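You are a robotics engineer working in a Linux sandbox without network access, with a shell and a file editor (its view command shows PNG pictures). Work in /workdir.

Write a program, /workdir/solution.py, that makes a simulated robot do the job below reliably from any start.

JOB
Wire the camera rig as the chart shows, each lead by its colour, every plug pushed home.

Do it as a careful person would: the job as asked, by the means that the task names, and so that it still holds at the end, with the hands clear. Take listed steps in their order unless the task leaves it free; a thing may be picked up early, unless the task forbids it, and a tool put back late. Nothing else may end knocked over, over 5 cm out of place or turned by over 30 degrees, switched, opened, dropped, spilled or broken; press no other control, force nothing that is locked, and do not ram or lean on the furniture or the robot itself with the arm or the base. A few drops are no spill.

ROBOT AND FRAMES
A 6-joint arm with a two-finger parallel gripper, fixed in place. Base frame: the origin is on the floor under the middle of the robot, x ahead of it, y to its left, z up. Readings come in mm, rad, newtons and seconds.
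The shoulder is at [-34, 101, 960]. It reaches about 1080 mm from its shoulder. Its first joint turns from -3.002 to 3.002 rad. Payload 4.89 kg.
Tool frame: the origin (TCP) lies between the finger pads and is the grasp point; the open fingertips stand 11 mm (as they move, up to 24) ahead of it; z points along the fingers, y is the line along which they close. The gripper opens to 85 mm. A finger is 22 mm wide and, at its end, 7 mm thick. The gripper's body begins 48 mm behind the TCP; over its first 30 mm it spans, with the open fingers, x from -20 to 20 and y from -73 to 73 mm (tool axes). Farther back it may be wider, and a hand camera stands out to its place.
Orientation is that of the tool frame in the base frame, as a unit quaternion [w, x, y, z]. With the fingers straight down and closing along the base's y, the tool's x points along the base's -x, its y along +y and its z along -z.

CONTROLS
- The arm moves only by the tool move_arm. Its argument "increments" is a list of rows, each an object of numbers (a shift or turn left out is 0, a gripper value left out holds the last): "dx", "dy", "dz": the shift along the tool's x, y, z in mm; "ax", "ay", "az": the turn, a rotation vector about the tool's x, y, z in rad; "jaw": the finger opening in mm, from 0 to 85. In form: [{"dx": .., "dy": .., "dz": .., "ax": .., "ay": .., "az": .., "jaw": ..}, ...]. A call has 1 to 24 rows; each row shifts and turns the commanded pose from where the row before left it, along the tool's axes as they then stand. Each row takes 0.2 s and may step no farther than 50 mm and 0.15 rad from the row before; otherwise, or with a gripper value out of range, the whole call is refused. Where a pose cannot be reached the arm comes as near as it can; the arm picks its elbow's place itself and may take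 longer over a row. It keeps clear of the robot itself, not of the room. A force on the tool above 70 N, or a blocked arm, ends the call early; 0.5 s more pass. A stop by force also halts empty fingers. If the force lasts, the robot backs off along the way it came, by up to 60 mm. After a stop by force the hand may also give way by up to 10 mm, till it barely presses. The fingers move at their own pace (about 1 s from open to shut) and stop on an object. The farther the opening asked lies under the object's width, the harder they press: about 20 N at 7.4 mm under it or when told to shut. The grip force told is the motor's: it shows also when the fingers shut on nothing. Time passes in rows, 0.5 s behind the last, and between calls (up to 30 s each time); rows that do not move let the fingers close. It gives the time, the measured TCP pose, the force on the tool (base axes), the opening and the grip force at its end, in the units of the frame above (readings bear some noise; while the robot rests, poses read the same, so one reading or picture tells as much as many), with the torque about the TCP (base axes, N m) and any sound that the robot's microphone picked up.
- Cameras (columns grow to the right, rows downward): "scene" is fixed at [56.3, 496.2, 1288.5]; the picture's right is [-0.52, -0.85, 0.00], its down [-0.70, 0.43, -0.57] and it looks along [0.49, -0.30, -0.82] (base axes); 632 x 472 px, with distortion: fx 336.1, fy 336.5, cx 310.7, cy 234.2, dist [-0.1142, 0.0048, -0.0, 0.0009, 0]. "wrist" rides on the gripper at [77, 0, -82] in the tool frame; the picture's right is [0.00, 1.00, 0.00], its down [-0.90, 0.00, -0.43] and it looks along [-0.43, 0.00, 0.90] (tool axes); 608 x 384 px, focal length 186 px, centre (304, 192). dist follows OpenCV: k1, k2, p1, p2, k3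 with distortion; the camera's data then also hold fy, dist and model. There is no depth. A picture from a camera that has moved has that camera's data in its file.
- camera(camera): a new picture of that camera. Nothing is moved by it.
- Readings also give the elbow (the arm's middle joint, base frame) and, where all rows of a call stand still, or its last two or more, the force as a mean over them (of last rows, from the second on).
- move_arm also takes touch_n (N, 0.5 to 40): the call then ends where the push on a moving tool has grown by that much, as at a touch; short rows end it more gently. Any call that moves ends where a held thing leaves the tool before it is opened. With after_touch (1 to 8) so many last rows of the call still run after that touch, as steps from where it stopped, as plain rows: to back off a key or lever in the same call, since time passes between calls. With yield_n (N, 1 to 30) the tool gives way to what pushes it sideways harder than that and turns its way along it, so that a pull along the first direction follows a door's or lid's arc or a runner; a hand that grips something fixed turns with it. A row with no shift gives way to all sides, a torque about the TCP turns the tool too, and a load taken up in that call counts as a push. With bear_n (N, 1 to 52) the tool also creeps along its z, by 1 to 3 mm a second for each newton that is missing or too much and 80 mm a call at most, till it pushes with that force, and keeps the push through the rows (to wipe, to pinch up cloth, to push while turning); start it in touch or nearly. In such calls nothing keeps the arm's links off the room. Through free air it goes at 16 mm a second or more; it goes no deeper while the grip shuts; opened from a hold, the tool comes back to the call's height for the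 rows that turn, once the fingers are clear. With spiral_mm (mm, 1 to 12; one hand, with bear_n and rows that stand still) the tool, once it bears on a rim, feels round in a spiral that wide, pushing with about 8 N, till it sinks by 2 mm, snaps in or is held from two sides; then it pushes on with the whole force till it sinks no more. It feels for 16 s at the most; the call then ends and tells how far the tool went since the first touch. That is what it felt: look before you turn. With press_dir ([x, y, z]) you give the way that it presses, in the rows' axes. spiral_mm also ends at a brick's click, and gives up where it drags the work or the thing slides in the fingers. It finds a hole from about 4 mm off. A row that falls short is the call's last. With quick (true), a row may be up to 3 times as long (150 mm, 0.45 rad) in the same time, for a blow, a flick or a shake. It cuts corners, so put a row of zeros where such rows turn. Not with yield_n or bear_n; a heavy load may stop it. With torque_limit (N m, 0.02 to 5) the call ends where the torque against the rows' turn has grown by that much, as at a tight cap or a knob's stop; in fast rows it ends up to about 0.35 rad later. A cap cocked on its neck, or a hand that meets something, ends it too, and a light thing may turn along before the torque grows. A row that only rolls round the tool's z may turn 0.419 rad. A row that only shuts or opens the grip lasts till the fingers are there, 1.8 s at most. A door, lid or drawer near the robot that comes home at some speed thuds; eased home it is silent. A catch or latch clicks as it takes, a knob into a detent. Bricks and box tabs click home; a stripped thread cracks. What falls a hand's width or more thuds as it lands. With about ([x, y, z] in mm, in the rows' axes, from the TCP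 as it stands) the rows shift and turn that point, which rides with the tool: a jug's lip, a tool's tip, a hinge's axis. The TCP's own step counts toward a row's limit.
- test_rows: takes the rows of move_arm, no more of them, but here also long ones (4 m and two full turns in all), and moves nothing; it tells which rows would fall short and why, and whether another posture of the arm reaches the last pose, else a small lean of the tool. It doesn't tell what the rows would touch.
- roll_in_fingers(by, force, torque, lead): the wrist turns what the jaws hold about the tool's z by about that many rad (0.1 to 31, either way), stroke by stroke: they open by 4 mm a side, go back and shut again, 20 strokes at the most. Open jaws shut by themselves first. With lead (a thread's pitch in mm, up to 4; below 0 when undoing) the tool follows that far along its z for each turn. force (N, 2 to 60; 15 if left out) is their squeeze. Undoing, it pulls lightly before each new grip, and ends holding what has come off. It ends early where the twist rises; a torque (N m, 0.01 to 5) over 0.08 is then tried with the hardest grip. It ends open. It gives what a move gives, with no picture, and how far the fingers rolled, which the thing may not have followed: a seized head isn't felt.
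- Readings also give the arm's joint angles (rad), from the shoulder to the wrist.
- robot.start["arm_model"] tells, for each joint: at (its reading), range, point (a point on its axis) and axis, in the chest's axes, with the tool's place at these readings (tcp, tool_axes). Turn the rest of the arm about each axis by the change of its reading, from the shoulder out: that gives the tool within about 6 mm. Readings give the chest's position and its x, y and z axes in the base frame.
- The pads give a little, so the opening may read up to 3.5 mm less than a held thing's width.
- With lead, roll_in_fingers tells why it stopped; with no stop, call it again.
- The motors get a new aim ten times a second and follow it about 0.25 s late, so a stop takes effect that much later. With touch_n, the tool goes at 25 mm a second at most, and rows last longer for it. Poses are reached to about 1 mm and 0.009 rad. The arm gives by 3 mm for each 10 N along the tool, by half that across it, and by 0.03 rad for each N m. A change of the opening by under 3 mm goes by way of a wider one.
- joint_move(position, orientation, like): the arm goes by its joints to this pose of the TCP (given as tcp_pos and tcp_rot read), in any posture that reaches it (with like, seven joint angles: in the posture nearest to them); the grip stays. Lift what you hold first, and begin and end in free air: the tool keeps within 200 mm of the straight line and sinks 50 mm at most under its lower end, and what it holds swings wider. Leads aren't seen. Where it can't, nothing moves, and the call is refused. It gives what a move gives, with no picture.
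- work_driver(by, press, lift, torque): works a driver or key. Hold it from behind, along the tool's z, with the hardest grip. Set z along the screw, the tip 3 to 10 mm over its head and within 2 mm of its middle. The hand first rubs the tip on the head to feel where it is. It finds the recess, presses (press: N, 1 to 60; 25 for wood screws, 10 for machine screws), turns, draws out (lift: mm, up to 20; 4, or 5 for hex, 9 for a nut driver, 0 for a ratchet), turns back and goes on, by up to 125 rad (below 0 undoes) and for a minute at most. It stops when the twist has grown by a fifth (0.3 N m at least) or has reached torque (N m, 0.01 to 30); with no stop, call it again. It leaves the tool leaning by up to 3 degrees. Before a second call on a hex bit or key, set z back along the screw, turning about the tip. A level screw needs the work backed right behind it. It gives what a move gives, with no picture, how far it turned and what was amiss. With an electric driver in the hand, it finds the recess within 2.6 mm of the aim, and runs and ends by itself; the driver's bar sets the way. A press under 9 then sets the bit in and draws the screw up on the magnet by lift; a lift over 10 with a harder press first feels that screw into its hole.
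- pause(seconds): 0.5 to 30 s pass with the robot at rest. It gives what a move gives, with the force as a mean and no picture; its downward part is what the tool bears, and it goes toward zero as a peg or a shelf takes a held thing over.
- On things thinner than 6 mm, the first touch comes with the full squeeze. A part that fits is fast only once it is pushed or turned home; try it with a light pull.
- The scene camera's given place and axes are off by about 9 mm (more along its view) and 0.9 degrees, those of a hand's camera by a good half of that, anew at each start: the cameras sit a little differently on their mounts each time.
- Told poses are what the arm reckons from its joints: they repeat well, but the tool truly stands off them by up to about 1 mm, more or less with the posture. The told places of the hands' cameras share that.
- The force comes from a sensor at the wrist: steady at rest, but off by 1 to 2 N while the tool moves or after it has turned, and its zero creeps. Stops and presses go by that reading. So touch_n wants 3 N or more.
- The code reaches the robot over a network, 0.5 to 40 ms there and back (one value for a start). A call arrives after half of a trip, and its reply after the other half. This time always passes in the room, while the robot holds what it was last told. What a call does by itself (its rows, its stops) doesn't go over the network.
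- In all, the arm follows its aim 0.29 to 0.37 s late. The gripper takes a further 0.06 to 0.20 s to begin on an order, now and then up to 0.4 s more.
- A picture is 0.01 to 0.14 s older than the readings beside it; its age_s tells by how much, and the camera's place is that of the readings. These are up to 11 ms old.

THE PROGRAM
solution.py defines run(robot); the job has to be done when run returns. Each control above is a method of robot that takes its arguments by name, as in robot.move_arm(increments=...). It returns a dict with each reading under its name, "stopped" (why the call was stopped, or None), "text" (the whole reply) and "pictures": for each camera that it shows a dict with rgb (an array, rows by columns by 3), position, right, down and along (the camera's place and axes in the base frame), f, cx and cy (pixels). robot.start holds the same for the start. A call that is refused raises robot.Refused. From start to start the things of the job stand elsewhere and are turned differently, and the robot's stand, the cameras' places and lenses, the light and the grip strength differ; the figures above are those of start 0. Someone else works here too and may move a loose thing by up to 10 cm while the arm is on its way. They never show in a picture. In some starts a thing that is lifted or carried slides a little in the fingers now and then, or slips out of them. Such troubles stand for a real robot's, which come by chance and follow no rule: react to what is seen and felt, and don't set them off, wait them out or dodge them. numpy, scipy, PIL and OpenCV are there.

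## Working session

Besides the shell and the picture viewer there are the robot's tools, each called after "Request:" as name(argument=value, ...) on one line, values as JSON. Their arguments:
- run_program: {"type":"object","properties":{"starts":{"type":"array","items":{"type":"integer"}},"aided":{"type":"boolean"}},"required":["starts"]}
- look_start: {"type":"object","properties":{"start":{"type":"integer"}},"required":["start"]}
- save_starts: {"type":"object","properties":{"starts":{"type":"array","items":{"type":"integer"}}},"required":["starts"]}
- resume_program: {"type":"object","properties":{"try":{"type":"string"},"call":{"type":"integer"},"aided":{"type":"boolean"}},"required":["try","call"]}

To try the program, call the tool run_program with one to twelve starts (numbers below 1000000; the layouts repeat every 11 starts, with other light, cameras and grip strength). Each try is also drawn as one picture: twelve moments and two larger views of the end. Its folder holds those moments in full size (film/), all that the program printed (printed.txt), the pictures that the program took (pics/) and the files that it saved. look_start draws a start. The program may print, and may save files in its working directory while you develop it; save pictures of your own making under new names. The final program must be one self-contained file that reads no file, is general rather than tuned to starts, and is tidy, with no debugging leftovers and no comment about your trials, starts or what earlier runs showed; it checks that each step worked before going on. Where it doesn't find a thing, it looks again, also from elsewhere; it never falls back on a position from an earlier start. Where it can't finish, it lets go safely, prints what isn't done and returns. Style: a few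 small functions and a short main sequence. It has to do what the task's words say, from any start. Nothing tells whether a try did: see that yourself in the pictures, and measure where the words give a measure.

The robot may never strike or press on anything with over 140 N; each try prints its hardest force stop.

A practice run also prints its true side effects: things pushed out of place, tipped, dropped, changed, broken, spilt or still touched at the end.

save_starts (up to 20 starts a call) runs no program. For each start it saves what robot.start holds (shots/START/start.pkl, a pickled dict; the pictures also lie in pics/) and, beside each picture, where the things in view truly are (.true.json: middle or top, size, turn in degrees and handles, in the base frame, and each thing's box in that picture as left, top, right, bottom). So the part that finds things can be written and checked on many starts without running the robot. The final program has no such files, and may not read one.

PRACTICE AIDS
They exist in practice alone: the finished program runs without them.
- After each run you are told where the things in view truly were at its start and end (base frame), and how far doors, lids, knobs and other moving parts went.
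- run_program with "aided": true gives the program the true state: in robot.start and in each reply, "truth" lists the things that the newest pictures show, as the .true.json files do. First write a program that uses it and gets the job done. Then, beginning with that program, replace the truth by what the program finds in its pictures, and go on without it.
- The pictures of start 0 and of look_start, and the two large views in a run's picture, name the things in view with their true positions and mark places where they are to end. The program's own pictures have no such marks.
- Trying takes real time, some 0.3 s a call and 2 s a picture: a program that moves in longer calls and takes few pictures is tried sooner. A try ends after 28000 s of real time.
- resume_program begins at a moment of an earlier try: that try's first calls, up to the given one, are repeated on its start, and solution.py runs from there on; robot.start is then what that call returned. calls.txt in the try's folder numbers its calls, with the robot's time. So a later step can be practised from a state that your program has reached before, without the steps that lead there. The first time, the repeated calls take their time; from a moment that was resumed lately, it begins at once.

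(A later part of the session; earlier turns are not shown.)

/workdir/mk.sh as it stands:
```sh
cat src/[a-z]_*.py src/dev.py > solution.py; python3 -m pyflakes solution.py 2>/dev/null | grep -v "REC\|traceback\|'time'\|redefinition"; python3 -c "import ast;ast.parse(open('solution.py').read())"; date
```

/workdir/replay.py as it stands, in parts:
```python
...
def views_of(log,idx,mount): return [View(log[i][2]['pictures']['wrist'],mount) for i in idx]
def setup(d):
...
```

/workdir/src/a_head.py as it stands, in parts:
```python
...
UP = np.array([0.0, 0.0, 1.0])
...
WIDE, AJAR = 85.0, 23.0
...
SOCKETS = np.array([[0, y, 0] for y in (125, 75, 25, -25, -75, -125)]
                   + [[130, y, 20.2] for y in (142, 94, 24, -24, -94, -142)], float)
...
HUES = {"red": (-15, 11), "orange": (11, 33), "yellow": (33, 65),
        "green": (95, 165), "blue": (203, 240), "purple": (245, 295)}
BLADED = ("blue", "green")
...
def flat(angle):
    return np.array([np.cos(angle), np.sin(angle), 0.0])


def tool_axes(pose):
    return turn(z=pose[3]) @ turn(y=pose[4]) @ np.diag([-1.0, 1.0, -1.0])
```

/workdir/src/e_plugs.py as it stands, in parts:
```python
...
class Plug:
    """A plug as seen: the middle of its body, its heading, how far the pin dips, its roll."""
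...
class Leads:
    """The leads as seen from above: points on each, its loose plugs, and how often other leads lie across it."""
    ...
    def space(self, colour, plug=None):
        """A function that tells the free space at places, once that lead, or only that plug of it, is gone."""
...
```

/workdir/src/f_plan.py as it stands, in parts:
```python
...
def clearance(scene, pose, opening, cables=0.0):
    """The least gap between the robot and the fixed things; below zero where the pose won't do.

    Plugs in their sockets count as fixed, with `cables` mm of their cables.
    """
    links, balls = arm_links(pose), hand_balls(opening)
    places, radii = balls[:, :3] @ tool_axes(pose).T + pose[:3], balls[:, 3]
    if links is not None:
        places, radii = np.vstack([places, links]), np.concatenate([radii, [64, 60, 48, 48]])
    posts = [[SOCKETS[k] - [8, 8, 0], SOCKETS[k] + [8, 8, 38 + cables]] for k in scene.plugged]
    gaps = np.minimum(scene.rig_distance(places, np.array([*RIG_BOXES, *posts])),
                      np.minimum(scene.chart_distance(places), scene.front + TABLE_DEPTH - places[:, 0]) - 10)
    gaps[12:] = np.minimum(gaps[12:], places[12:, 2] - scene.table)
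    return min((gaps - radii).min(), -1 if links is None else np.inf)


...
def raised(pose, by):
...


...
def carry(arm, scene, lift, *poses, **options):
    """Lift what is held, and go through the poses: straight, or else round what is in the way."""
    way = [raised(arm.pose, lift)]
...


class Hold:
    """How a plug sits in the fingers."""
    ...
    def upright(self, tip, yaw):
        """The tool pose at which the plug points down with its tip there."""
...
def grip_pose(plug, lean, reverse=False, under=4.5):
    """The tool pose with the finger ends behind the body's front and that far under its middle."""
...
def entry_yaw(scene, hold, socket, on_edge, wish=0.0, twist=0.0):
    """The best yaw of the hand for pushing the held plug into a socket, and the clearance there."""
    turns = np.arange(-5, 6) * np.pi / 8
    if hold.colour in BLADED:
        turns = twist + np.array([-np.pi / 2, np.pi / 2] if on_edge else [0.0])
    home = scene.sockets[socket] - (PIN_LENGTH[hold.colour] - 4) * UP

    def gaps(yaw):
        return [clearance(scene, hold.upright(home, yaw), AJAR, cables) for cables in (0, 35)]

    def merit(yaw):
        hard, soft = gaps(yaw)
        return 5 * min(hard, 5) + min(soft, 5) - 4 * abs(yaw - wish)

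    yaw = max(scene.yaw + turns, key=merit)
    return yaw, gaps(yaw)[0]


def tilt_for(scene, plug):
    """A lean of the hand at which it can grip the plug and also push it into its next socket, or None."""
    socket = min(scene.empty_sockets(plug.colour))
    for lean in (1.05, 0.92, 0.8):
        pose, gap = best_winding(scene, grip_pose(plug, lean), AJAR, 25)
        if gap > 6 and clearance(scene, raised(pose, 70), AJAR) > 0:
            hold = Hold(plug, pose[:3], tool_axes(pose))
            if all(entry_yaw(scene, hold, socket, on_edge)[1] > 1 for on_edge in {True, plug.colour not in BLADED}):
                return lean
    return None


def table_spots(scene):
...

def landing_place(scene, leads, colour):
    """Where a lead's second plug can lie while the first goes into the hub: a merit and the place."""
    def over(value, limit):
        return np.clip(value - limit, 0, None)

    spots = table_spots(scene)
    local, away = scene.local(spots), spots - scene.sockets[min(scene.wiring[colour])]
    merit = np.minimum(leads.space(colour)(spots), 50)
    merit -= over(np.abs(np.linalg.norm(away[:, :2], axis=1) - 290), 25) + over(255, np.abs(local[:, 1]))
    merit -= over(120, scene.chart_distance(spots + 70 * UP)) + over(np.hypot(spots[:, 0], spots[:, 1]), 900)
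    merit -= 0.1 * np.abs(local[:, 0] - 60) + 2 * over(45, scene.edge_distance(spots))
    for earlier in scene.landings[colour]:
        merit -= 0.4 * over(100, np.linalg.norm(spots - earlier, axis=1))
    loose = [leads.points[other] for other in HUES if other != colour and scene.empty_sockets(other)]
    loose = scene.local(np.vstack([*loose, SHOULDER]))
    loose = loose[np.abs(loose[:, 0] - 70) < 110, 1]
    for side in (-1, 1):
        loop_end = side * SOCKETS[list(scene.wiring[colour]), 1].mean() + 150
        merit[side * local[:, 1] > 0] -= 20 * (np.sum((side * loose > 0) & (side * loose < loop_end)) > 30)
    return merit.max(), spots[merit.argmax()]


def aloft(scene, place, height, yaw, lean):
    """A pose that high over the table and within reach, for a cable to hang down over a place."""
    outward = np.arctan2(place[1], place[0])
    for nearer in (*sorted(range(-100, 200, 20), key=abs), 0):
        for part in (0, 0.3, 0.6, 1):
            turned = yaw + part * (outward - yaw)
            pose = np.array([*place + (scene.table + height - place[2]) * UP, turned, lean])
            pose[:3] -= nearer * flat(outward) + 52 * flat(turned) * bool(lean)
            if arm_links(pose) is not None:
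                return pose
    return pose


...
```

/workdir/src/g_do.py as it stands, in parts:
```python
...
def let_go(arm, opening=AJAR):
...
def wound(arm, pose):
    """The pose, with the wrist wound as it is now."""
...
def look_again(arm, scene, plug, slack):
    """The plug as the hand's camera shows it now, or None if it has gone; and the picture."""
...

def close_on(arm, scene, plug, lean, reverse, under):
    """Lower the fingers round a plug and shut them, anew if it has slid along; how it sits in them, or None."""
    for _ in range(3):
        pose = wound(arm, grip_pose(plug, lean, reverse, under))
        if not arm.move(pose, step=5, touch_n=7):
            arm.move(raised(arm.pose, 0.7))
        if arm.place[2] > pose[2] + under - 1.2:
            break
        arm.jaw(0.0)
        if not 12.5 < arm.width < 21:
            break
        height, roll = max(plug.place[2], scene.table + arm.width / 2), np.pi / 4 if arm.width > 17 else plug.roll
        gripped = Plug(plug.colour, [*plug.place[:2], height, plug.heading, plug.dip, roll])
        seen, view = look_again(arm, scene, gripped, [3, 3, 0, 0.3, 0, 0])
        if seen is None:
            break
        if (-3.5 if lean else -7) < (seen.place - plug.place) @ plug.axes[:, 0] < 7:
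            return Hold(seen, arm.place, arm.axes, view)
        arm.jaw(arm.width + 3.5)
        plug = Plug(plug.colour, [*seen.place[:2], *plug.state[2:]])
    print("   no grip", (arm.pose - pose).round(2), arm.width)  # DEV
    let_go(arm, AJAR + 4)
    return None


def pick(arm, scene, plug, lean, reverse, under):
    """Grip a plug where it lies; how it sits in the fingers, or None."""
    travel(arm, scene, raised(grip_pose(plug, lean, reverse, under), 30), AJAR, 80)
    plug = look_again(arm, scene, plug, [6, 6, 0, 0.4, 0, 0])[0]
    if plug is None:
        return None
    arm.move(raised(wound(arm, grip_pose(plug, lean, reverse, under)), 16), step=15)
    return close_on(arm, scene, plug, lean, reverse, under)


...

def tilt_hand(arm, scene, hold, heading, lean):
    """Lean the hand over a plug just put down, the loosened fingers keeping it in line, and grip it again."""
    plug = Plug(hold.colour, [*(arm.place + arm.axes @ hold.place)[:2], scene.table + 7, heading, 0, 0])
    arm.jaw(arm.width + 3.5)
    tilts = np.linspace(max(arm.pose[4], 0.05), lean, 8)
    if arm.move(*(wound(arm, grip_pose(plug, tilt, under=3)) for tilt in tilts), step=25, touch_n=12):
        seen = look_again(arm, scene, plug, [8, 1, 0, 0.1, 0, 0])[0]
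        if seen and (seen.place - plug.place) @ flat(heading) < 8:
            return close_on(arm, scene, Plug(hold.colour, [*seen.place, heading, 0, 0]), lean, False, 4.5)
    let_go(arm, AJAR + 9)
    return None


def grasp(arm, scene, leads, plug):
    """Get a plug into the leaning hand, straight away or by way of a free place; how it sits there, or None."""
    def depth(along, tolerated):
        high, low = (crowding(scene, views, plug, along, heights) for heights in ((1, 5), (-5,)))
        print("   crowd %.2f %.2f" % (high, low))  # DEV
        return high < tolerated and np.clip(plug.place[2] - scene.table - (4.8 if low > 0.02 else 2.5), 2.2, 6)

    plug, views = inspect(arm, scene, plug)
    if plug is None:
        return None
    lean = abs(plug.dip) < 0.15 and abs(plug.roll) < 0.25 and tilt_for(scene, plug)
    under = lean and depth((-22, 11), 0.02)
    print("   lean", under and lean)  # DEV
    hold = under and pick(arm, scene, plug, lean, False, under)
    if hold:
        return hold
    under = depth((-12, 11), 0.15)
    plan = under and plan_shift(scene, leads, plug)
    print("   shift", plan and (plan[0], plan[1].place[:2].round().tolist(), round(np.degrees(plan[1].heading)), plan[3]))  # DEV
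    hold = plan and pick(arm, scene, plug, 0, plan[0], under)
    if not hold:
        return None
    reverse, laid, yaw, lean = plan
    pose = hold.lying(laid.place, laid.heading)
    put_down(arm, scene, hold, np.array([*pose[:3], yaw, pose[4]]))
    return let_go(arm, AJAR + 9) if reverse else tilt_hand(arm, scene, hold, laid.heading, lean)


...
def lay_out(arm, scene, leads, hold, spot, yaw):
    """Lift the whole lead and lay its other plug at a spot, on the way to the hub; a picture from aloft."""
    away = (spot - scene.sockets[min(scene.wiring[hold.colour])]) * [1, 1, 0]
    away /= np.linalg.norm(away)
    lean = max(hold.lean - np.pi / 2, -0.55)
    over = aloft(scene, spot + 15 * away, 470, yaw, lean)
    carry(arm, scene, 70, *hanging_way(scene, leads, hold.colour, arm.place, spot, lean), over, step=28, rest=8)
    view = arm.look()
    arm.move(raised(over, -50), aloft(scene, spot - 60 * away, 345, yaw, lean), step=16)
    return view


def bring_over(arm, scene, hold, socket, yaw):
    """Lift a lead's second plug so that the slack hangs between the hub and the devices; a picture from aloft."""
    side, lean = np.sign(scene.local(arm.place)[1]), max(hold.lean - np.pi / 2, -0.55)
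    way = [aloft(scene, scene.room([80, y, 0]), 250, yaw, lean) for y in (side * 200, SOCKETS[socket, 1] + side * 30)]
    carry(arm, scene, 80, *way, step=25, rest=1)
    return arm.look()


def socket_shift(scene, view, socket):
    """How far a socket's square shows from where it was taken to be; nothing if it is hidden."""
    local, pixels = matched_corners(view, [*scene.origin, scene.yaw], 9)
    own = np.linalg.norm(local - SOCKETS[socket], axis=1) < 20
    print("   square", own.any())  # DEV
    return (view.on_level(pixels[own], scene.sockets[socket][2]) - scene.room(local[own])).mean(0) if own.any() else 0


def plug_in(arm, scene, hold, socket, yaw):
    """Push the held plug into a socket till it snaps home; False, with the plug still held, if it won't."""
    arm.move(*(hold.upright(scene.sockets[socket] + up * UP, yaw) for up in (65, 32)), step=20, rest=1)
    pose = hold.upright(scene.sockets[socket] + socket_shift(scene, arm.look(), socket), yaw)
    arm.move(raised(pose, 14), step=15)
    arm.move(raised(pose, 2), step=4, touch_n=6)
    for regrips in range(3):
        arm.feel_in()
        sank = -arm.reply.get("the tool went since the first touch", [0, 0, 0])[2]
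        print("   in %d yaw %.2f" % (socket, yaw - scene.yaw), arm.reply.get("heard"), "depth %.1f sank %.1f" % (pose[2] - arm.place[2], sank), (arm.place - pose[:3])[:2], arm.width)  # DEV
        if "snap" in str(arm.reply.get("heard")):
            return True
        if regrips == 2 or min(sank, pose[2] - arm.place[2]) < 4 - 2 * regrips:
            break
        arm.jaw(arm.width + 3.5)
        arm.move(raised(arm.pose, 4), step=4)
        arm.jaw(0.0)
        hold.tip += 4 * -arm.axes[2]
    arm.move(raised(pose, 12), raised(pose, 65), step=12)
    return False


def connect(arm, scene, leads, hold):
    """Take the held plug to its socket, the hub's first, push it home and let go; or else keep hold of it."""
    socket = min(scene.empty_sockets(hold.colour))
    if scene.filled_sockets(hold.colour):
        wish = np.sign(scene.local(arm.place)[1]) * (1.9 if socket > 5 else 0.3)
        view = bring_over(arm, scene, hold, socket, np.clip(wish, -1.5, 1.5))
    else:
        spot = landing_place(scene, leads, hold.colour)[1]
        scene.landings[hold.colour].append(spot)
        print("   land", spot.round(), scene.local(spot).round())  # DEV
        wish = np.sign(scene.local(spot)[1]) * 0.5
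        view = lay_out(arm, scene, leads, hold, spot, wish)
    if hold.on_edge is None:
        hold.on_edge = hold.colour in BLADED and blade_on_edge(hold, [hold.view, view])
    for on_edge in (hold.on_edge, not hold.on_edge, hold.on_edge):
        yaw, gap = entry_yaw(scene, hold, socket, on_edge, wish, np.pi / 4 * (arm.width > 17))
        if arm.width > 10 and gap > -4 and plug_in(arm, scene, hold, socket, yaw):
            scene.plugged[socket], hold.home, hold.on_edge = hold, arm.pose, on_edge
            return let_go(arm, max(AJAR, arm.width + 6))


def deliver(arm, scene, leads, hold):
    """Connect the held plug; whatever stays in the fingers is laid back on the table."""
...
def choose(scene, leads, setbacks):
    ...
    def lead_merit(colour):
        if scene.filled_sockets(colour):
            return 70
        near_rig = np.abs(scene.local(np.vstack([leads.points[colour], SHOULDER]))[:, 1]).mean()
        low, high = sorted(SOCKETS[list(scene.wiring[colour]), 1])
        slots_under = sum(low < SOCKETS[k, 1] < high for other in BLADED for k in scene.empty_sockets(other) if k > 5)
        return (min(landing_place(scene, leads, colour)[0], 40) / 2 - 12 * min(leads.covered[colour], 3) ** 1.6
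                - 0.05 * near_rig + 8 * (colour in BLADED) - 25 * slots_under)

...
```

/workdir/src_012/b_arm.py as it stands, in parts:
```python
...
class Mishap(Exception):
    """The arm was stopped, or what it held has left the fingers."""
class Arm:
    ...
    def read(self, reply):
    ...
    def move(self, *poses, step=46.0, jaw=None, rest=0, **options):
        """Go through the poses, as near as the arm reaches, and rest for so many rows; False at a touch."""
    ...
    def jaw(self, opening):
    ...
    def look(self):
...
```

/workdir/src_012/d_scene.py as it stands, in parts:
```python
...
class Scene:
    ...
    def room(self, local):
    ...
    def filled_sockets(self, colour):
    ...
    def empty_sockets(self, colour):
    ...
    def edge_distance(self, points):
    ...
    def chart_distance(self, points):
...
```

View /workdir/v/a.png

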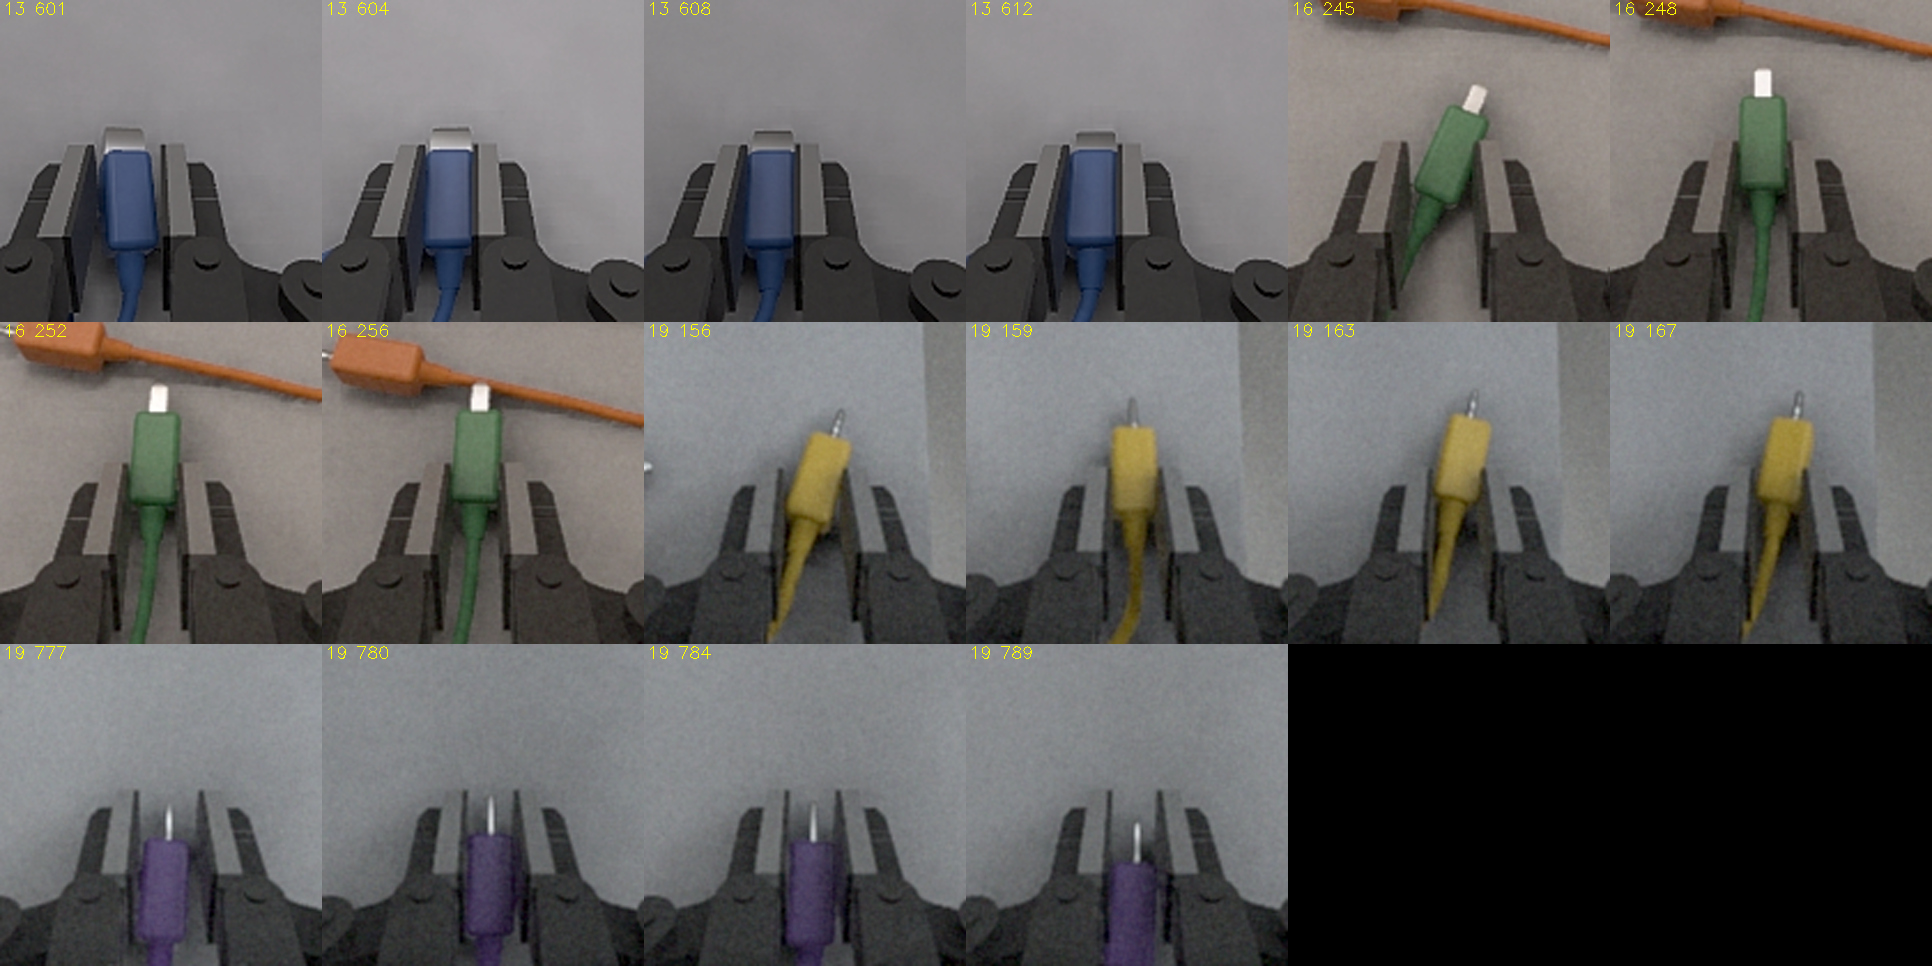

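```bash
cd /workdir; cp -r src src_014; cat > ed.py <<'E'
def sub(f,a,b,n=1):
    s=open('src/'+f).read(); assert s.count(a)==n,(f,a,s.count(a)); open('src/'+f,'w').write(s.replace(a,b))
def span(f,a,b,new):
    s=open('src/'+f).read(); i=s.index(a); j=s.index(b,i+1); open('src/'+f,'w').write(s[:i]+new+s[j:])
E
python3 - <<'E'
from ed import *
sub('f_plan.py','socket = min(scene.empty_sockets(plug.colour))','socket = scene.empty_sockets(plug.colour)[0]')
sub('f_plan.py','np.arange(-5, 6) * np.pi / 8','np.arange(-6, 7) * np.pi / 8')
sub('f_plan.py','''    posts = [[SOCKETS[k] - [8, 8, 0], SOCKETS[k] + [8, 8, 38 + cables]] for k in scene.plugged]
''','''    posts = [[SOCKETS[k] - [8 + cables * (k > 5), 8, 0], SOCKETS[k] + [8 + cables * (k < 6), 8, 38 + cables]]
             for k in scene.plugged]
''')
sub('f_plan.py','with `cables` mm of their cables.','with `cables` mm of their cables, which arch towards the other row.')
span('f_plan.py','def landing_place','def aloft','''def landing_place(scene, leads, colour):
    """Where a lead's second plug can lie while the first goes into its device: a merit and the place."""
    def over(value, limit):
        return np.clip(value - limit, 0, None)

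    spots = table_spots(scene)
    local, away = scene.local(spots), spots - scene.sockets[scene.wiring[colour][0]]
    merit = np.minimum(leads.space(colour)(spots), 50)
    merit -= over(np.abs(np.linalg.norm(away[:, :2], axis=1) - 285), 25) + over(290, np.abs(local[:, 1]))
    merit -= over(120, scene.chart_distance(spots + 70 * UP)) + over(np.hypot(spots[:, 0], spots[:, 1]), 900)
    merit -= 0.15 * np.abs(local[:, 0] - 60) + 2 * over(45, scene.edge_distance(spots))
    for earlier in scene.landings[colour]:
        merit -= 0.4 * over(100, np.linalg.norm(spots - earlier, axis=1))
    return merit.max(), spots[merit.argmax()]


''')
sub('g_do.py','''on the way to the hub; a picture from aloft."""
    away = (spot - scene.sockets[min(scene.wiring[hold.colour])]) * [1, 1, 0]''','''on the way to its device; a picture from aloft."""
    away = (spot - scene.sockets[scene.wiring[hold.colour][0]]) * [1, 1, 0]''')
span('g_do.py','def bring_over','def socket_shift','''def bring_over(arm, scene, hold, socket, yaw):
    """Lift a lead's second plug and let the slack down between the devices and the hub; a picture from aloft."""
    ends, lean = list(scene.wiring[hold.colour]), max(hold.lean - np.pi / 2, -0.55)
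    halfway, gap = (arm.place + scene.sockets[ends].mean(0)) / 2, scene.room([70, SOCKETS[ends, 1].mean(), 0])
    carry(arm, scene, 80, aloft(scene, halfway, 260, yaw, lean), aloft(scene, gap, 330, yaw, lean), step=25, rest=1)
    return arm.look()


''')
sub('g_do.py','''    arm.move(*(hold.upright(scene.sockets[socket] + up * UP, yaw) for up in (65, 32)), step=20, rest=1)
''','''    way = SOCKETS[socket] + [[20 * (socket < 6), 0, 70], [0, 0, 32]]
    arm.move(*(hold.upright(tip, yaw) for tip in scene.room(way)), step=20, rest=1)
''')
sub('g_do.py','''        if "snap" in str(arm.reply.get("heard")):
            return True
''','''        if "snap" in str(arm.reply.get("heard")):
            arm.look()  # DEV
            return True
''')
sub('g_do.py','''        arm.jaw(0.0)
        hold.tip += 4 * -arm.axes[2]
''','''        arm.jaw(0.0)
        if arm.width < 12.5:
            raise Mishap("the plug has left the fingers")
        hold.tip += 4 * -arm.axes[2]
''')
sub('g_do.py','''its socket, the hub's first, push it home and let go; or else keep hold of it."""
    socket = min(scene.empty_sockets(hold.colour))
    if scene.filled_sockets(hold.colour):
        wish = np.sign(scene.local(arm.place)[1]) * (1.9 if socket > 5 else 0.3)
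        view = bring_over(arm, scene, hold, socket, np.clip(wish, -1.5, 1.5))
''','''its socket, the device's first, push it home and let go; or else keep hold of it."""
    socket = scene.empty_sockets(hold.colour)[0]
    if scene.filled_sockets(hold.colour):
        wish = np.sign(scene.local(arm.place)[1]) * (1.9 if socket > 5 else 0.15)
        view = bring_over(arm, scene, hold, socket, np.clip(wish, -1.5, 1.5))
''')
sub('g_do.py','''        wish = np.sign(scene.local(spot)[1]) * 0.5
        view = lay_out(arm, scene, leads, hold, spot, wish)
''','''        wish = np.sign(scene.local(spot)[1]) * 1.9
        view = lay_out(arm, scene, leads, hold, spot, np.clip(wish, -1.5, 1.5))
''')
sub('g_do.py','''            return let_go(arm, max(AJAR, arm.width + 6))
''','''            let_go(arm, max(AJAR, arm.width + 6))
            arm.look()  # DEV
            return
''')
sub('g_do.py','''        low, high = sorted(SOCKETS[list(scene.wiring[colour]), 1])
        slots_under = sum(low < SOCKETS[k, 1] < high for other in BLADED for k in scene.empty_sockets(other) if k > 5)
''','')
sub('g_do.py',' + 8 * (colour in BLADED) - 25 * slots_under)',' + 15 * (colour in BLADED))')
span('g_do.py','def close_on','def pick','''def close_on(arm, scene, plug, lean, reverse, under):
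    """Lower the fingers round a plug and shut them, anew if it has slid along; how it sits in them, or None."""
    for least, most in ((-3, 7), (-5, 8), (-7, 10)):
        pose = wound(arm, grip_pose(plug, lean, reverse, under))
        if not arm.move(pose, step=5, touch_n=7):
            arm.move(raised(arm.pose, 0.7))
        if arm.place[2] > pose[2] + under - 1.2:
            break
        arm.jaw(0.0)
        height, roll = max(plug.place[2], scene.table + arm.width / 2), np.pi / 4 if arm.width > 17 else plug.roll
        gripped = Plug(plug.colour, [*plug.place[:2], height, plug.heading, plug.dip, roll])
        seen, view = look_again(arm, scene, gripped, [3, 3, 0, 0.3, 0, 0])
        if seen is None or arm.width > 21:
            break
        if arm.width > 12.5 and least - 3 * (not lean) < (seen.place - plug.place) @ plug.axes[:, 0] < most:
            return Hold(seen, arm.place, arm.axes, view)
        arm.jaw(AJAR + 2)
        plug = Plug(plug.colour, [*seen.place[:2], *plug.state[2:]])
    print("   no grip", (arm.pose - pose).round(2), arm.width)  # DEV
    return let_go(arm, AJAR + 4)


''')
span('g_do.py','def tilt_hand','def grasp','''def tilt_hand(arm, scene, hold, heading, lean):
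    """Lean the hand over a plug just put down, the loosened fingers keeping it in line, and grip it again."""
    place = arm.place + arm.axes @ hold.place - 2 * flat(heading)
    plug = Plug(hold.colour, [*place[:2], scene.table + 7, heading, 0, 0])
    arm.jaw(arm.width + 3.5)
    tilts = np.linspace(max(arm.pose[4], 0.05), lean, 8)
    if arm.move(*(wound(arm, grip_pose(plug, tilt, under=3)) for tilt in tilts), step=25, touch_n=12):
        return close_on(arm, scene, plug, lean, False, 4.5)
    return let_go(arm, AJAR + 9)


''')
E
sh mk.sh
cat > t17.py <<'E'
# entry yaws and landing places the plan would give, on the first survey of recorded runs
from replay import *
import builtins
for d in sys.argv[1:]:
    log,P,steps,mount,scene=setup(d)
    v=views_of(log,[i for i in P if i<steps[0]][-5:],mount); leads=Leads(scene,v)
    print(d,'hub',scene.origin.round(),'front',scene.front.round())
    print('  land',[(c[:2],round(landing_place(scene,leads,c)[0]),scene.local(landing_place(scene,leads,c)[1])[:2].round().tolist()) for c in HUES])
    for lean in (1.05,.8):
      for full in (0,1):
        o=[]
        for c in HUES:
            scene.plugged={k:1 for cc in HUES if cc!=c and full for k in scene.wiring[cc]}
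            p=Plug(c,[600,400,747,3.14,0,0]); g=grip_pose(p,lean); h=Hold(p,g[:3],tool_axes(g)); dv,hb=scene.wiring[c]; sd=np.sign(SOCKETS[dv,1])
            for e in ((False,True) if c in BLADED else (False,)):
                a=entry_yaw(scene,h,dv,e,sd*1.9); b=entry_yaw(scene,h,hb,e,sd*.15)
                o.append('%s %.1f(%d) %.1f(%d)'%(c[:2],a[0]-scene.yaw,a[1],b[0]-scene.yaw,b[1]))
        print('  ',lean,full,' | '.join(o))
    scene.plugged={}
E
python3 t17.py 014_start17 014_start21 014_start13
```

```text
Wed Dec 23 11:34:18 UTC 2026
014_start17 hub [526. 119. 784.] front 410.0
  land [('re', 30, [-23.0, -294.0]), ('or', 36, [-27.0, -354.0]), ('ye', 15, [44.0, 363.0]), ('gr', 36, [-27.0, -354.0]), ('bl', 42, [25.0, 436.0]), ('pu', 24, [233.0, 314.0])]
   1.05 0 re -2.0(9) -0.8(9) | or -2.0(9) -0.8(9) | ye 2.0(9) -0.4(9) | gr 0.0(9) 0.0(9) | gr -1.6(9) -1.6(9) | bl 0.0(9) 0.0(9) | bl 1.6(9) 1.6(9) | pu 2.0(9) -0.8(9)
   1.05 1 re -1.6(7) 0.8(9) | or 0.4(9) 1.6(9) | ye 2.0(9) -0.4(6) | gr 0.0(9) 0.0(9) | gr -1.6(7) -1.6(9) | bl 0.0(9) 0.0(9) | bl -1.6(9) -1.6(9) | pu 1.6(7) 1.6(9)
   0.8 0 re -2.0(9) -1.2(9) | or -2.0(9) -0.8(9) | ye 2.0(9) -0.8(9) | gr 0.0(9) 0.0(-1) | gr -1.6(9) -1.6(9) | bl 0.0(9) 0.0(-1) | bl 1.6(9) 1.6(9) | pu 2.0(9) -0.8(9)
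   0.8 1 re 1.2(5) 1.2(9) | or 0.4(9) 1.6(6) | ye 0.4(7) -1.6(6) | gr 0.0(-2) 0.0(-1) | gr 1.6(6) -1.6(6) | bl 0.0(9) 0.0(-1) | bl -1.6(9) -1.6(9) | pu 0.4(6) 1.6(6)Traceback (most recent call last):
  File "/workdir/t17.py", line 5, in <module>
    log,P,steps,mount,scene=setup(d)
                            ~~~~~^^^
  File "/workdir/replay.py", line 12, in setup
    rig,mount=fit_rig_and_mount(v,guess_rig(v[0]),np.zeros(6))
              ~~~~~~~~~~~~~~~~~^^^^^^^^^^^^^^^^^^^^^^^^^^^^^^^
  File "src/c_rig.py", line 89, in fit_rig_and_mount
    x = np.concatenate([rig, mount])
ValueError: zero-dimensional arrays cannot be concatenated
```

```bash
cd /workdir && sh mk.sh && wc -l src/*.py solution.py && ls && ls runs | tail -20
```

```text
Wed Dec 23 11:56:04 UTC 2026
    55 src/a_head.py
   113 src/b_arm.py
   116 src/c_rig.py
   123 src/d_scene.py
    28 src/dev.py
   239 src/e_plugs.py
   269 src/f_plan.py
   438 src/g_do.py
  1381 solution.py
  2762 total
base.py
cal1.npy
cl.py
crop.py
e1.py
e2.py
e3.py
e4.py
e5.py
ed.py
exp.py
fin.py
first.pkl
g1.py
g2.py
g3.py
g4.py
g5.py
g6.py
lg.py
lib.py
mk.sh
mont.py
pics
pv.py
rec.py
replay.py
runs
shots
show.py
sol_009.py
solution.py
sq.py
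src
src_009
src_012
src_014
start0
survey.pkl
sv.py
t1.py
t10.py
t11.py
t12.py
t13.py
t14.py
t15.py
t16.py
t17.py
t2.py
t3.py
t4.py
t5.py
t6.py
t7.py
t8.py
t9.py
tr.py
tr2.py
v
z.py
009_start4
009_start5
009_start6
009_start7
009_start8
009_start9
010_start7
011_start2
012_start0
012_start1
012_start4
012_start7
013_start1
014_start13
014_start14
014_start16
014_start17
014_start19
014_start20
014_start21
```

```bash
cd /workdir && cat src/a_head.py src/b_arm.py src/c_rig.py
```

```text
"""Wire the camera rig as its chart shows.

Lengths are in mm, angles in rad.  A tool pose is (x, y, z, yaw, lean): at yaw 0 the hand
camera is on the robot's side, and a positive lean tips the hand away from its camera.
"""
from contextlib import suppress

import cv2
import numpy as np
from scipy.ndimage import map_coordinates
from scipy.optimize import least_squares
from scipy.spatial import cKDTree
from scipy.spatial.transform import Rotation

UP = np.array([0.0, 0.0, 1.0])
SHOULDER = np.array([60.0, 0.0, 960.0])
FINGER_REACH, FINGER_HALF = 24.0, 11.0
WIDE, AJAR = 85.0, 23.0

# The rig, from the middle of the hub's top: x towards the devices, y to the left.
SOCKETS = np.array([[0, y, 0] for y in (125, 75, 25, -25, -75, -125)]
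                   + [[130, y, 20.2] for y in (142, 94, 24, -24, -94, -142)], float)
SQUARE = 23.7
HUB_HEIGHT = 44.0
RIG_BOXES = np.array([[[-44, -182, -50], [178, 182, -37]],     # plate
                      [[-30, -159, -50], [30, 159, 0]],        # hub
                      [[99, -48, -50], [162, 48, 20]],         # strobe
                      [[99, 69, -50], [162, 167, 20]],         # cameras
                      [[99, -167, -50], [162, -69, 20]],
                      [[82, -140, -30], [99, 140, 10]]], float)  # lenses
TABLE_DEPTH, TABLE_HALF = 550, 550
CHART_FOOT, CHART_HALF, CHART_TOP, CHART_LEAN = 330, 212, 265, 0.53

HUES = {"red": (-15, 11), "orange": (11, 33), "yellow": (33, 65),
        "green": (95, 165), "blue": (203, 240), "purple": (245, 295)}
BLADED = ("blue", "green")
PIN_LENGTH = {"red": 10, "orange": 14, "yellow": 14, "green": 9, "blue": 9, "purple": 14}
PIN_SPAN = {"red": 3.2, "orange": 2.2, "yellow": 2.2, "green": 6.5, "blue": 6.5, "purple": 2.2}


def turn(x=0.0, y=0.0, z=0.0):
    return Rotation.from_rotvec([x, y, z]).as_matrix()


def wrap(angle):
    return (angle + np.pi) % (2 * np.pi) - np.pi


def flat(angle):
    return np.array([np.cos(angle), np.sin(angle), 0.0])


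def tool_axes(pose):
    return turn(z=pose[3]) @ turn(y=pose[4]) @ np.diag([-1.0, 1.0, -1.0])


# ---------------------------------------------------------------- the arm and its camera

class View:
    """A picture with the true place and axes of the camera that took it."""

    def __init__(self, picture, mount):
        self.rgb = picture["rgb"].astype(np.float32)
        self.f = picture["f"]
        self.middle = np.array([picture["cx"], picture["cy"]]) - 0.5
        self.told = (np.array(picture["position"]),
                     np.column_stack([picture["right"], picture["down"], picture["along"]]))
        self.remount(mount)

    def remount(self, mount):
        place, axes = self.told
        self.place, self.axes = place + axes @ mount[:3], axes @ turn(*mount[3:6])

    def pixels(self, points):
        d = (np.asarray(points) - self.place) @ self.axes
        return d[..., :2] / np.maximum(d[..., 2:], 1.0) * self.f + self.middle

    def rays(self, pixels):
        d = (np.asarray(pixels, float) - self.middle) / self.f
        return np.concatenate([d, np.ones_like(d[..., :1])], -1) @ self.axes.T

    def on_level(self, pixels, z):
        d = self.rays(pixels)
        return self.place + d * (z - self.place[2]) / d[..., 2:]


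def sample(image, pixels, outside=0.0):
    return map_coordinates(image, [pixels[..., 1], pixels[..., 0]], order=1, cval=outside)


class Mishap(Exception):
    """The arm was stopped, or what it held has left the fingers."""


class Arm:
    """Moves the tool through poses and keeps the newest readings."""

    def __init__(self, robot):
        self.robot = robot
        self.mount, self.aim = np.zeros(6), np.eye(3)
        self.read(robot.start)

    def read(self, reply):
        w, x, y, z = reply["tcp_rot"]
        self.reply, self.width, self.stop = reply, reply["width"], reply.get("stopped") or ""
        self.place = np.array(reply["tcp_pos"], float)
        self.axes = Rotation.from_quat([x, y, z, w]).as_matrix()
        self.short = "out of reach" in reply.get("text", "")
        if self.short or "measured" in self.stop or np.abs(self.axes - self.aim).max() > 0.04:
            self.aim = self.axes
        side = self.aim[:, 1]
        yaw = np.arctan2(-side[0], side[1])
        lean = np.arctan2(-self.aim[:, 2] @ flat(yaw), -self.aim[2, 2])
        about = reply["joint angles"][0] - reply["joint angles"][6]
        self.pose = np.array([*self.place, about + wrap(yaw - about), lean])

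    def rows(self, poses):
        rows, place = [], self.place
        for pose in poses:
            goal = tool_axes(pose)
            change = [*(self.aim.T @ (pose[:3] - place)), *Rotation.from_matrix(self.aim.T @ goal).as_rotvec()]
            rows.append(dict(zip(("dx", "dy", "dz", "ax", "ay", "az"), map(float, change))))
            place, self.aim = pose[:3], goal
        return rows

    def move(self, *poses, step=46.0, jaw=None, rest=0, **options):
        """Go through the poses, as near as the arm reaches, and rest for so many rows; False at a touch."""
        poses, shortfalls = [*poses, *poses[-1:] * rest], 0
        while poses and shortfalls < 8:
            poses = between([self.pose, *poses], step)
            rows = self.rows(poses[:24])
            if jaw is not None:
                rows[0]["jaw"] = jaw
            self.read(self.robot.move_arm(increments=rows, **options))
            if "as much as was asked" in self.stop:
                return False
            if self.stop:
                raise Mishap(self.stop)
            shortfalls += self.short
            done = np.argmin([stride(pose - self.pose) for pose in poses[:24]]) + 2 if self.short else 24
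            poses = poses[done:]
        return True

    def jaw(self, opening):
        self.read(self.robot.move_arm(increments=[{"jaw": opening}]))

    def feel_in(self):
        """Bear straight down, feel round for a hole and push into it."""
        self.read(self.robot.move_arm(increments=[{"dx": 0.0}] * 3, bear_n=22, spiral_mm=5,
                                      press_dir=(-self.axes[2]).tolist()))

    def look(self):
        return View(self.robot.camera(camera="wrist")["pictures"]["wrist"], self.mount)


def stride(change):
    """The length of a change of pose, with 0.0028 rad counting as a mm."""
    return max(np.linalg.norm(change[:3]), np.linalg.norm(change[3:]) / 0.0028)


def between(poses, step):
    """The poses after the first, filled in to steps of that length."""
    filled = []
    for a, b in zip(poses, poses[1:]):
        change = np.asarray(b, float) - a
        count = max(1, int(np.ceil(stride(change) / step - 0.05)))
        filled += [a + change * (k + 1) / count for k in range(count)]
    return filled

# ---------------------------------------------------------------- finding the rig

def sharpen_corners(grey, corners):
    """Move the four sides of a bright quadrangle onto its edges."""
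    along, out = np.linspace(0.2, 0.8, 7), np.arange(-2.5, 2.6, 0.25)
    lines = []
    for a, b in zip(corners, np.roll(corners, -1, 0)):
        normal = np.array([b[1] - a[1], a[0] - b[0]]) / (np.linalg.norm(b - a) + 1e-9)
        normal *= np.sign(normal @ (a - corners.mean(0)))
        profile = sample(grey, a + along[:, None, None] * (b - a) + out[:, None] * normal)
        fall = np.clip(-np.diff(profile, axis=1), 0, None) ** 2
        slope, offset = np.polyfit(along, fall @ (out[1:] - 0.125) / (fall.sum(1) + 1e-6), 1)
        lines.append(np.cross([*(a + offset * normal), 1], [*(b + (offset + slope) * normal), 1]))
    meets = np.cross(np.roll(lines, 1, 0), lines)
    return meets[:, :2] / (meets[:, 2:] + 1e-12)


def white_squares(view):
    """The sockets' white squares: their corners in the picture and in the room."""
    grey = view.rgb.min(2)
    smooth, window = cv2.GaussianBlur(grey, (0, 0), 0.8), np.ones((15, 15), np.uint8)
    high, low = cv2.dilate(smooth, window), cv2.erode(smooth, window)
    bright = ((grey > (high + low) / 2) & (high > 1.6 * low + 10)).astype(np.uint8)
    found = []
    for outline in cv2.findContours(bright, cv2.RETR_LIST, cv2.CHAIN_APPROX_NONE)[0]:
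        area, hull = -cv2.contourArea(outline, True), cv2.convexHull(outline)
        if not 60 < area < 4000 or len(hull) < 4:
            continue
        corners = cv2.approxPolyN(hull.astype(np.float32), 4).reshape(-1, 2)
        if len(corners) != 4 or area < 0.85 * cv2.contourArea(corners):
            continue
        corners = sharpen_corners(grey, sharpen_corners(grey, corners.astype(float)))
        if not np.all(view.rays(corners)[:, 2] < -0.2):
            continue
        unit = view.on_level(corners, view.place[2] - 1) - view.place
        sides = np.linalg.norm(unit - np.roll(unit, 1, 0), axis=1)
        diagonals = np.linalg.norm(unit[:2] - unit[2:], axis=1) / np.sqrt(2)
        if np.ptp([*sides, *diagonals]) < 0.13 * sides.mean():
            found.append((corners, view.place + unit * SQUARE / sides.mean()))
    return found


def guess_rig(view):
    """A first place (x, y, z, yaw) of the rig from one picture, or None."""
    squares = white_squares(view)
    best, most = None, 6
    for pixels, room in squares:
        for z in room[0, 2] + np.array([-12, -6, 0, 6, 12]):
            hub, top = (np.array([view.on_level(p, level).mean(0) for p, _ in squares])
                        for level in (z, z + SOCKETS[6, 2]))
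            start = view.on_level(pixels, z).mean(0)
            for end in hub:
                gaps = np.linalg.norm(end - start) / 50
                yaw = wrap(np.arctan2(*(end - start)[1::-1]) + np.pi / 2)
                if gaps < 2.5 or abs(gaps - round(gaps)) > 0.1 or abs(yaw) > 0.8:
                    continue
                for first in range(6 - round(gaps)):
                    places = (SOCKETS - SOCKETS[first]) @ turn(z=yaw).T + start
                    misses = [np.linalg.norm((hub if k < 6 else top) - place, axis=1).min()
                              for k, place in enumerate(places)]
                    score = np.clip(1.2 - np.array(misses) / 15, 0, 1).sum()
                    if score > most:
                        best, most = np.array([*places[:6].mean(0), yaw]), score
    return best


def matched_corners(view, rig, reach):
    """Pairs of a square's corners on the rig and in the picture."""
    axes, pairs = turn(z=rig[3]), []
    for pixels, _ in white_squares(view):
        for socket in SOCKETS:
            local = (view.on_level(pixels, rig[2] + socket[2]) - rig[:3]) @ axes
            spread = local - local.mean(0)
            if np.linalg.norm(local.mean(0) - socket) < reach and np.abs(np.abs(spread[:, :2]) - 12).max() < 2.5:
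                pairs += zip(socket + np.sign(spread) * [SQUARE / 2, SQUARE / 2, 0], pixels)
    return tuple(map(np.array, zip(*pairs))) if pairs else (np.zeros((0, 3)), np.zeros((0, 2)))


def fit_rig_and_mount(views, rig, mount):
    """Adjust the rig's place and the camera's seat on the hand to all the squares seen."""
    def misses(x):
        out = [x[4:7] / 30, x[7:] / 0.05]
        for view, (local, pixels) in zip(views, matches):
            view.remount(x[4:])
            out.append((view.pixels(local @ turn(z=x[3]).T + x[:3]) - pixels).ravel())
        return np.concatenate(out)

    x = np.concatenate([rig, mount])
    for reach in (22, 6):
        matches = [matched_corners(view, x[:4], reach) for view in views]
        x = least_squares(misses, x, loss="soft_l1", f_scale=0.4, x_scale=[1, 1, 1, 0.005] + [1] * 3 + [0.005] * 3).x
        left = misses(x)
    good = sum(len(local) >= 12 for local, _ in matches) >= 4 and np.median(np.abs(left)) < 0.5
    print("cal", x.round(4), [len(m[0]) // 4 for m in matches], left.std())  # DEV
    return (x[:4], x[4:]) if good else None


def find_rig(arm):
    """Find the rig, then measure it and the camera's seat from several sides."""
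    for x, y, z in ((620, 120, 1010), (680, 60, 980), (560, 200, 980), (600, -120, 1030), (600, 360, 1030)):
        arm.move([x, y, z, 0, 0], jaw=WIDE, rest=1)
        views = [arm.look()]
        rig = guess_rig(views[0])
        if rig is None:
            continue
        for offset in ([40, 0, 115, 1.2, 0], [40, 0, 115, -1.2, 0], [40, 0, 100, 0, -0.5],
                       [70, 0, 115, 0, 0.35], [60, 0, 115, 0, 0]):
            arm.move(np.add([*rig, 0], offset), rest=2)
            views.append(arm.look())
        fitted = fit_rig_and_mount(views, rig, arm.mount)
        if fitted:
            rig, arm.mount = fitted
            return rig, views
    return None, None
```

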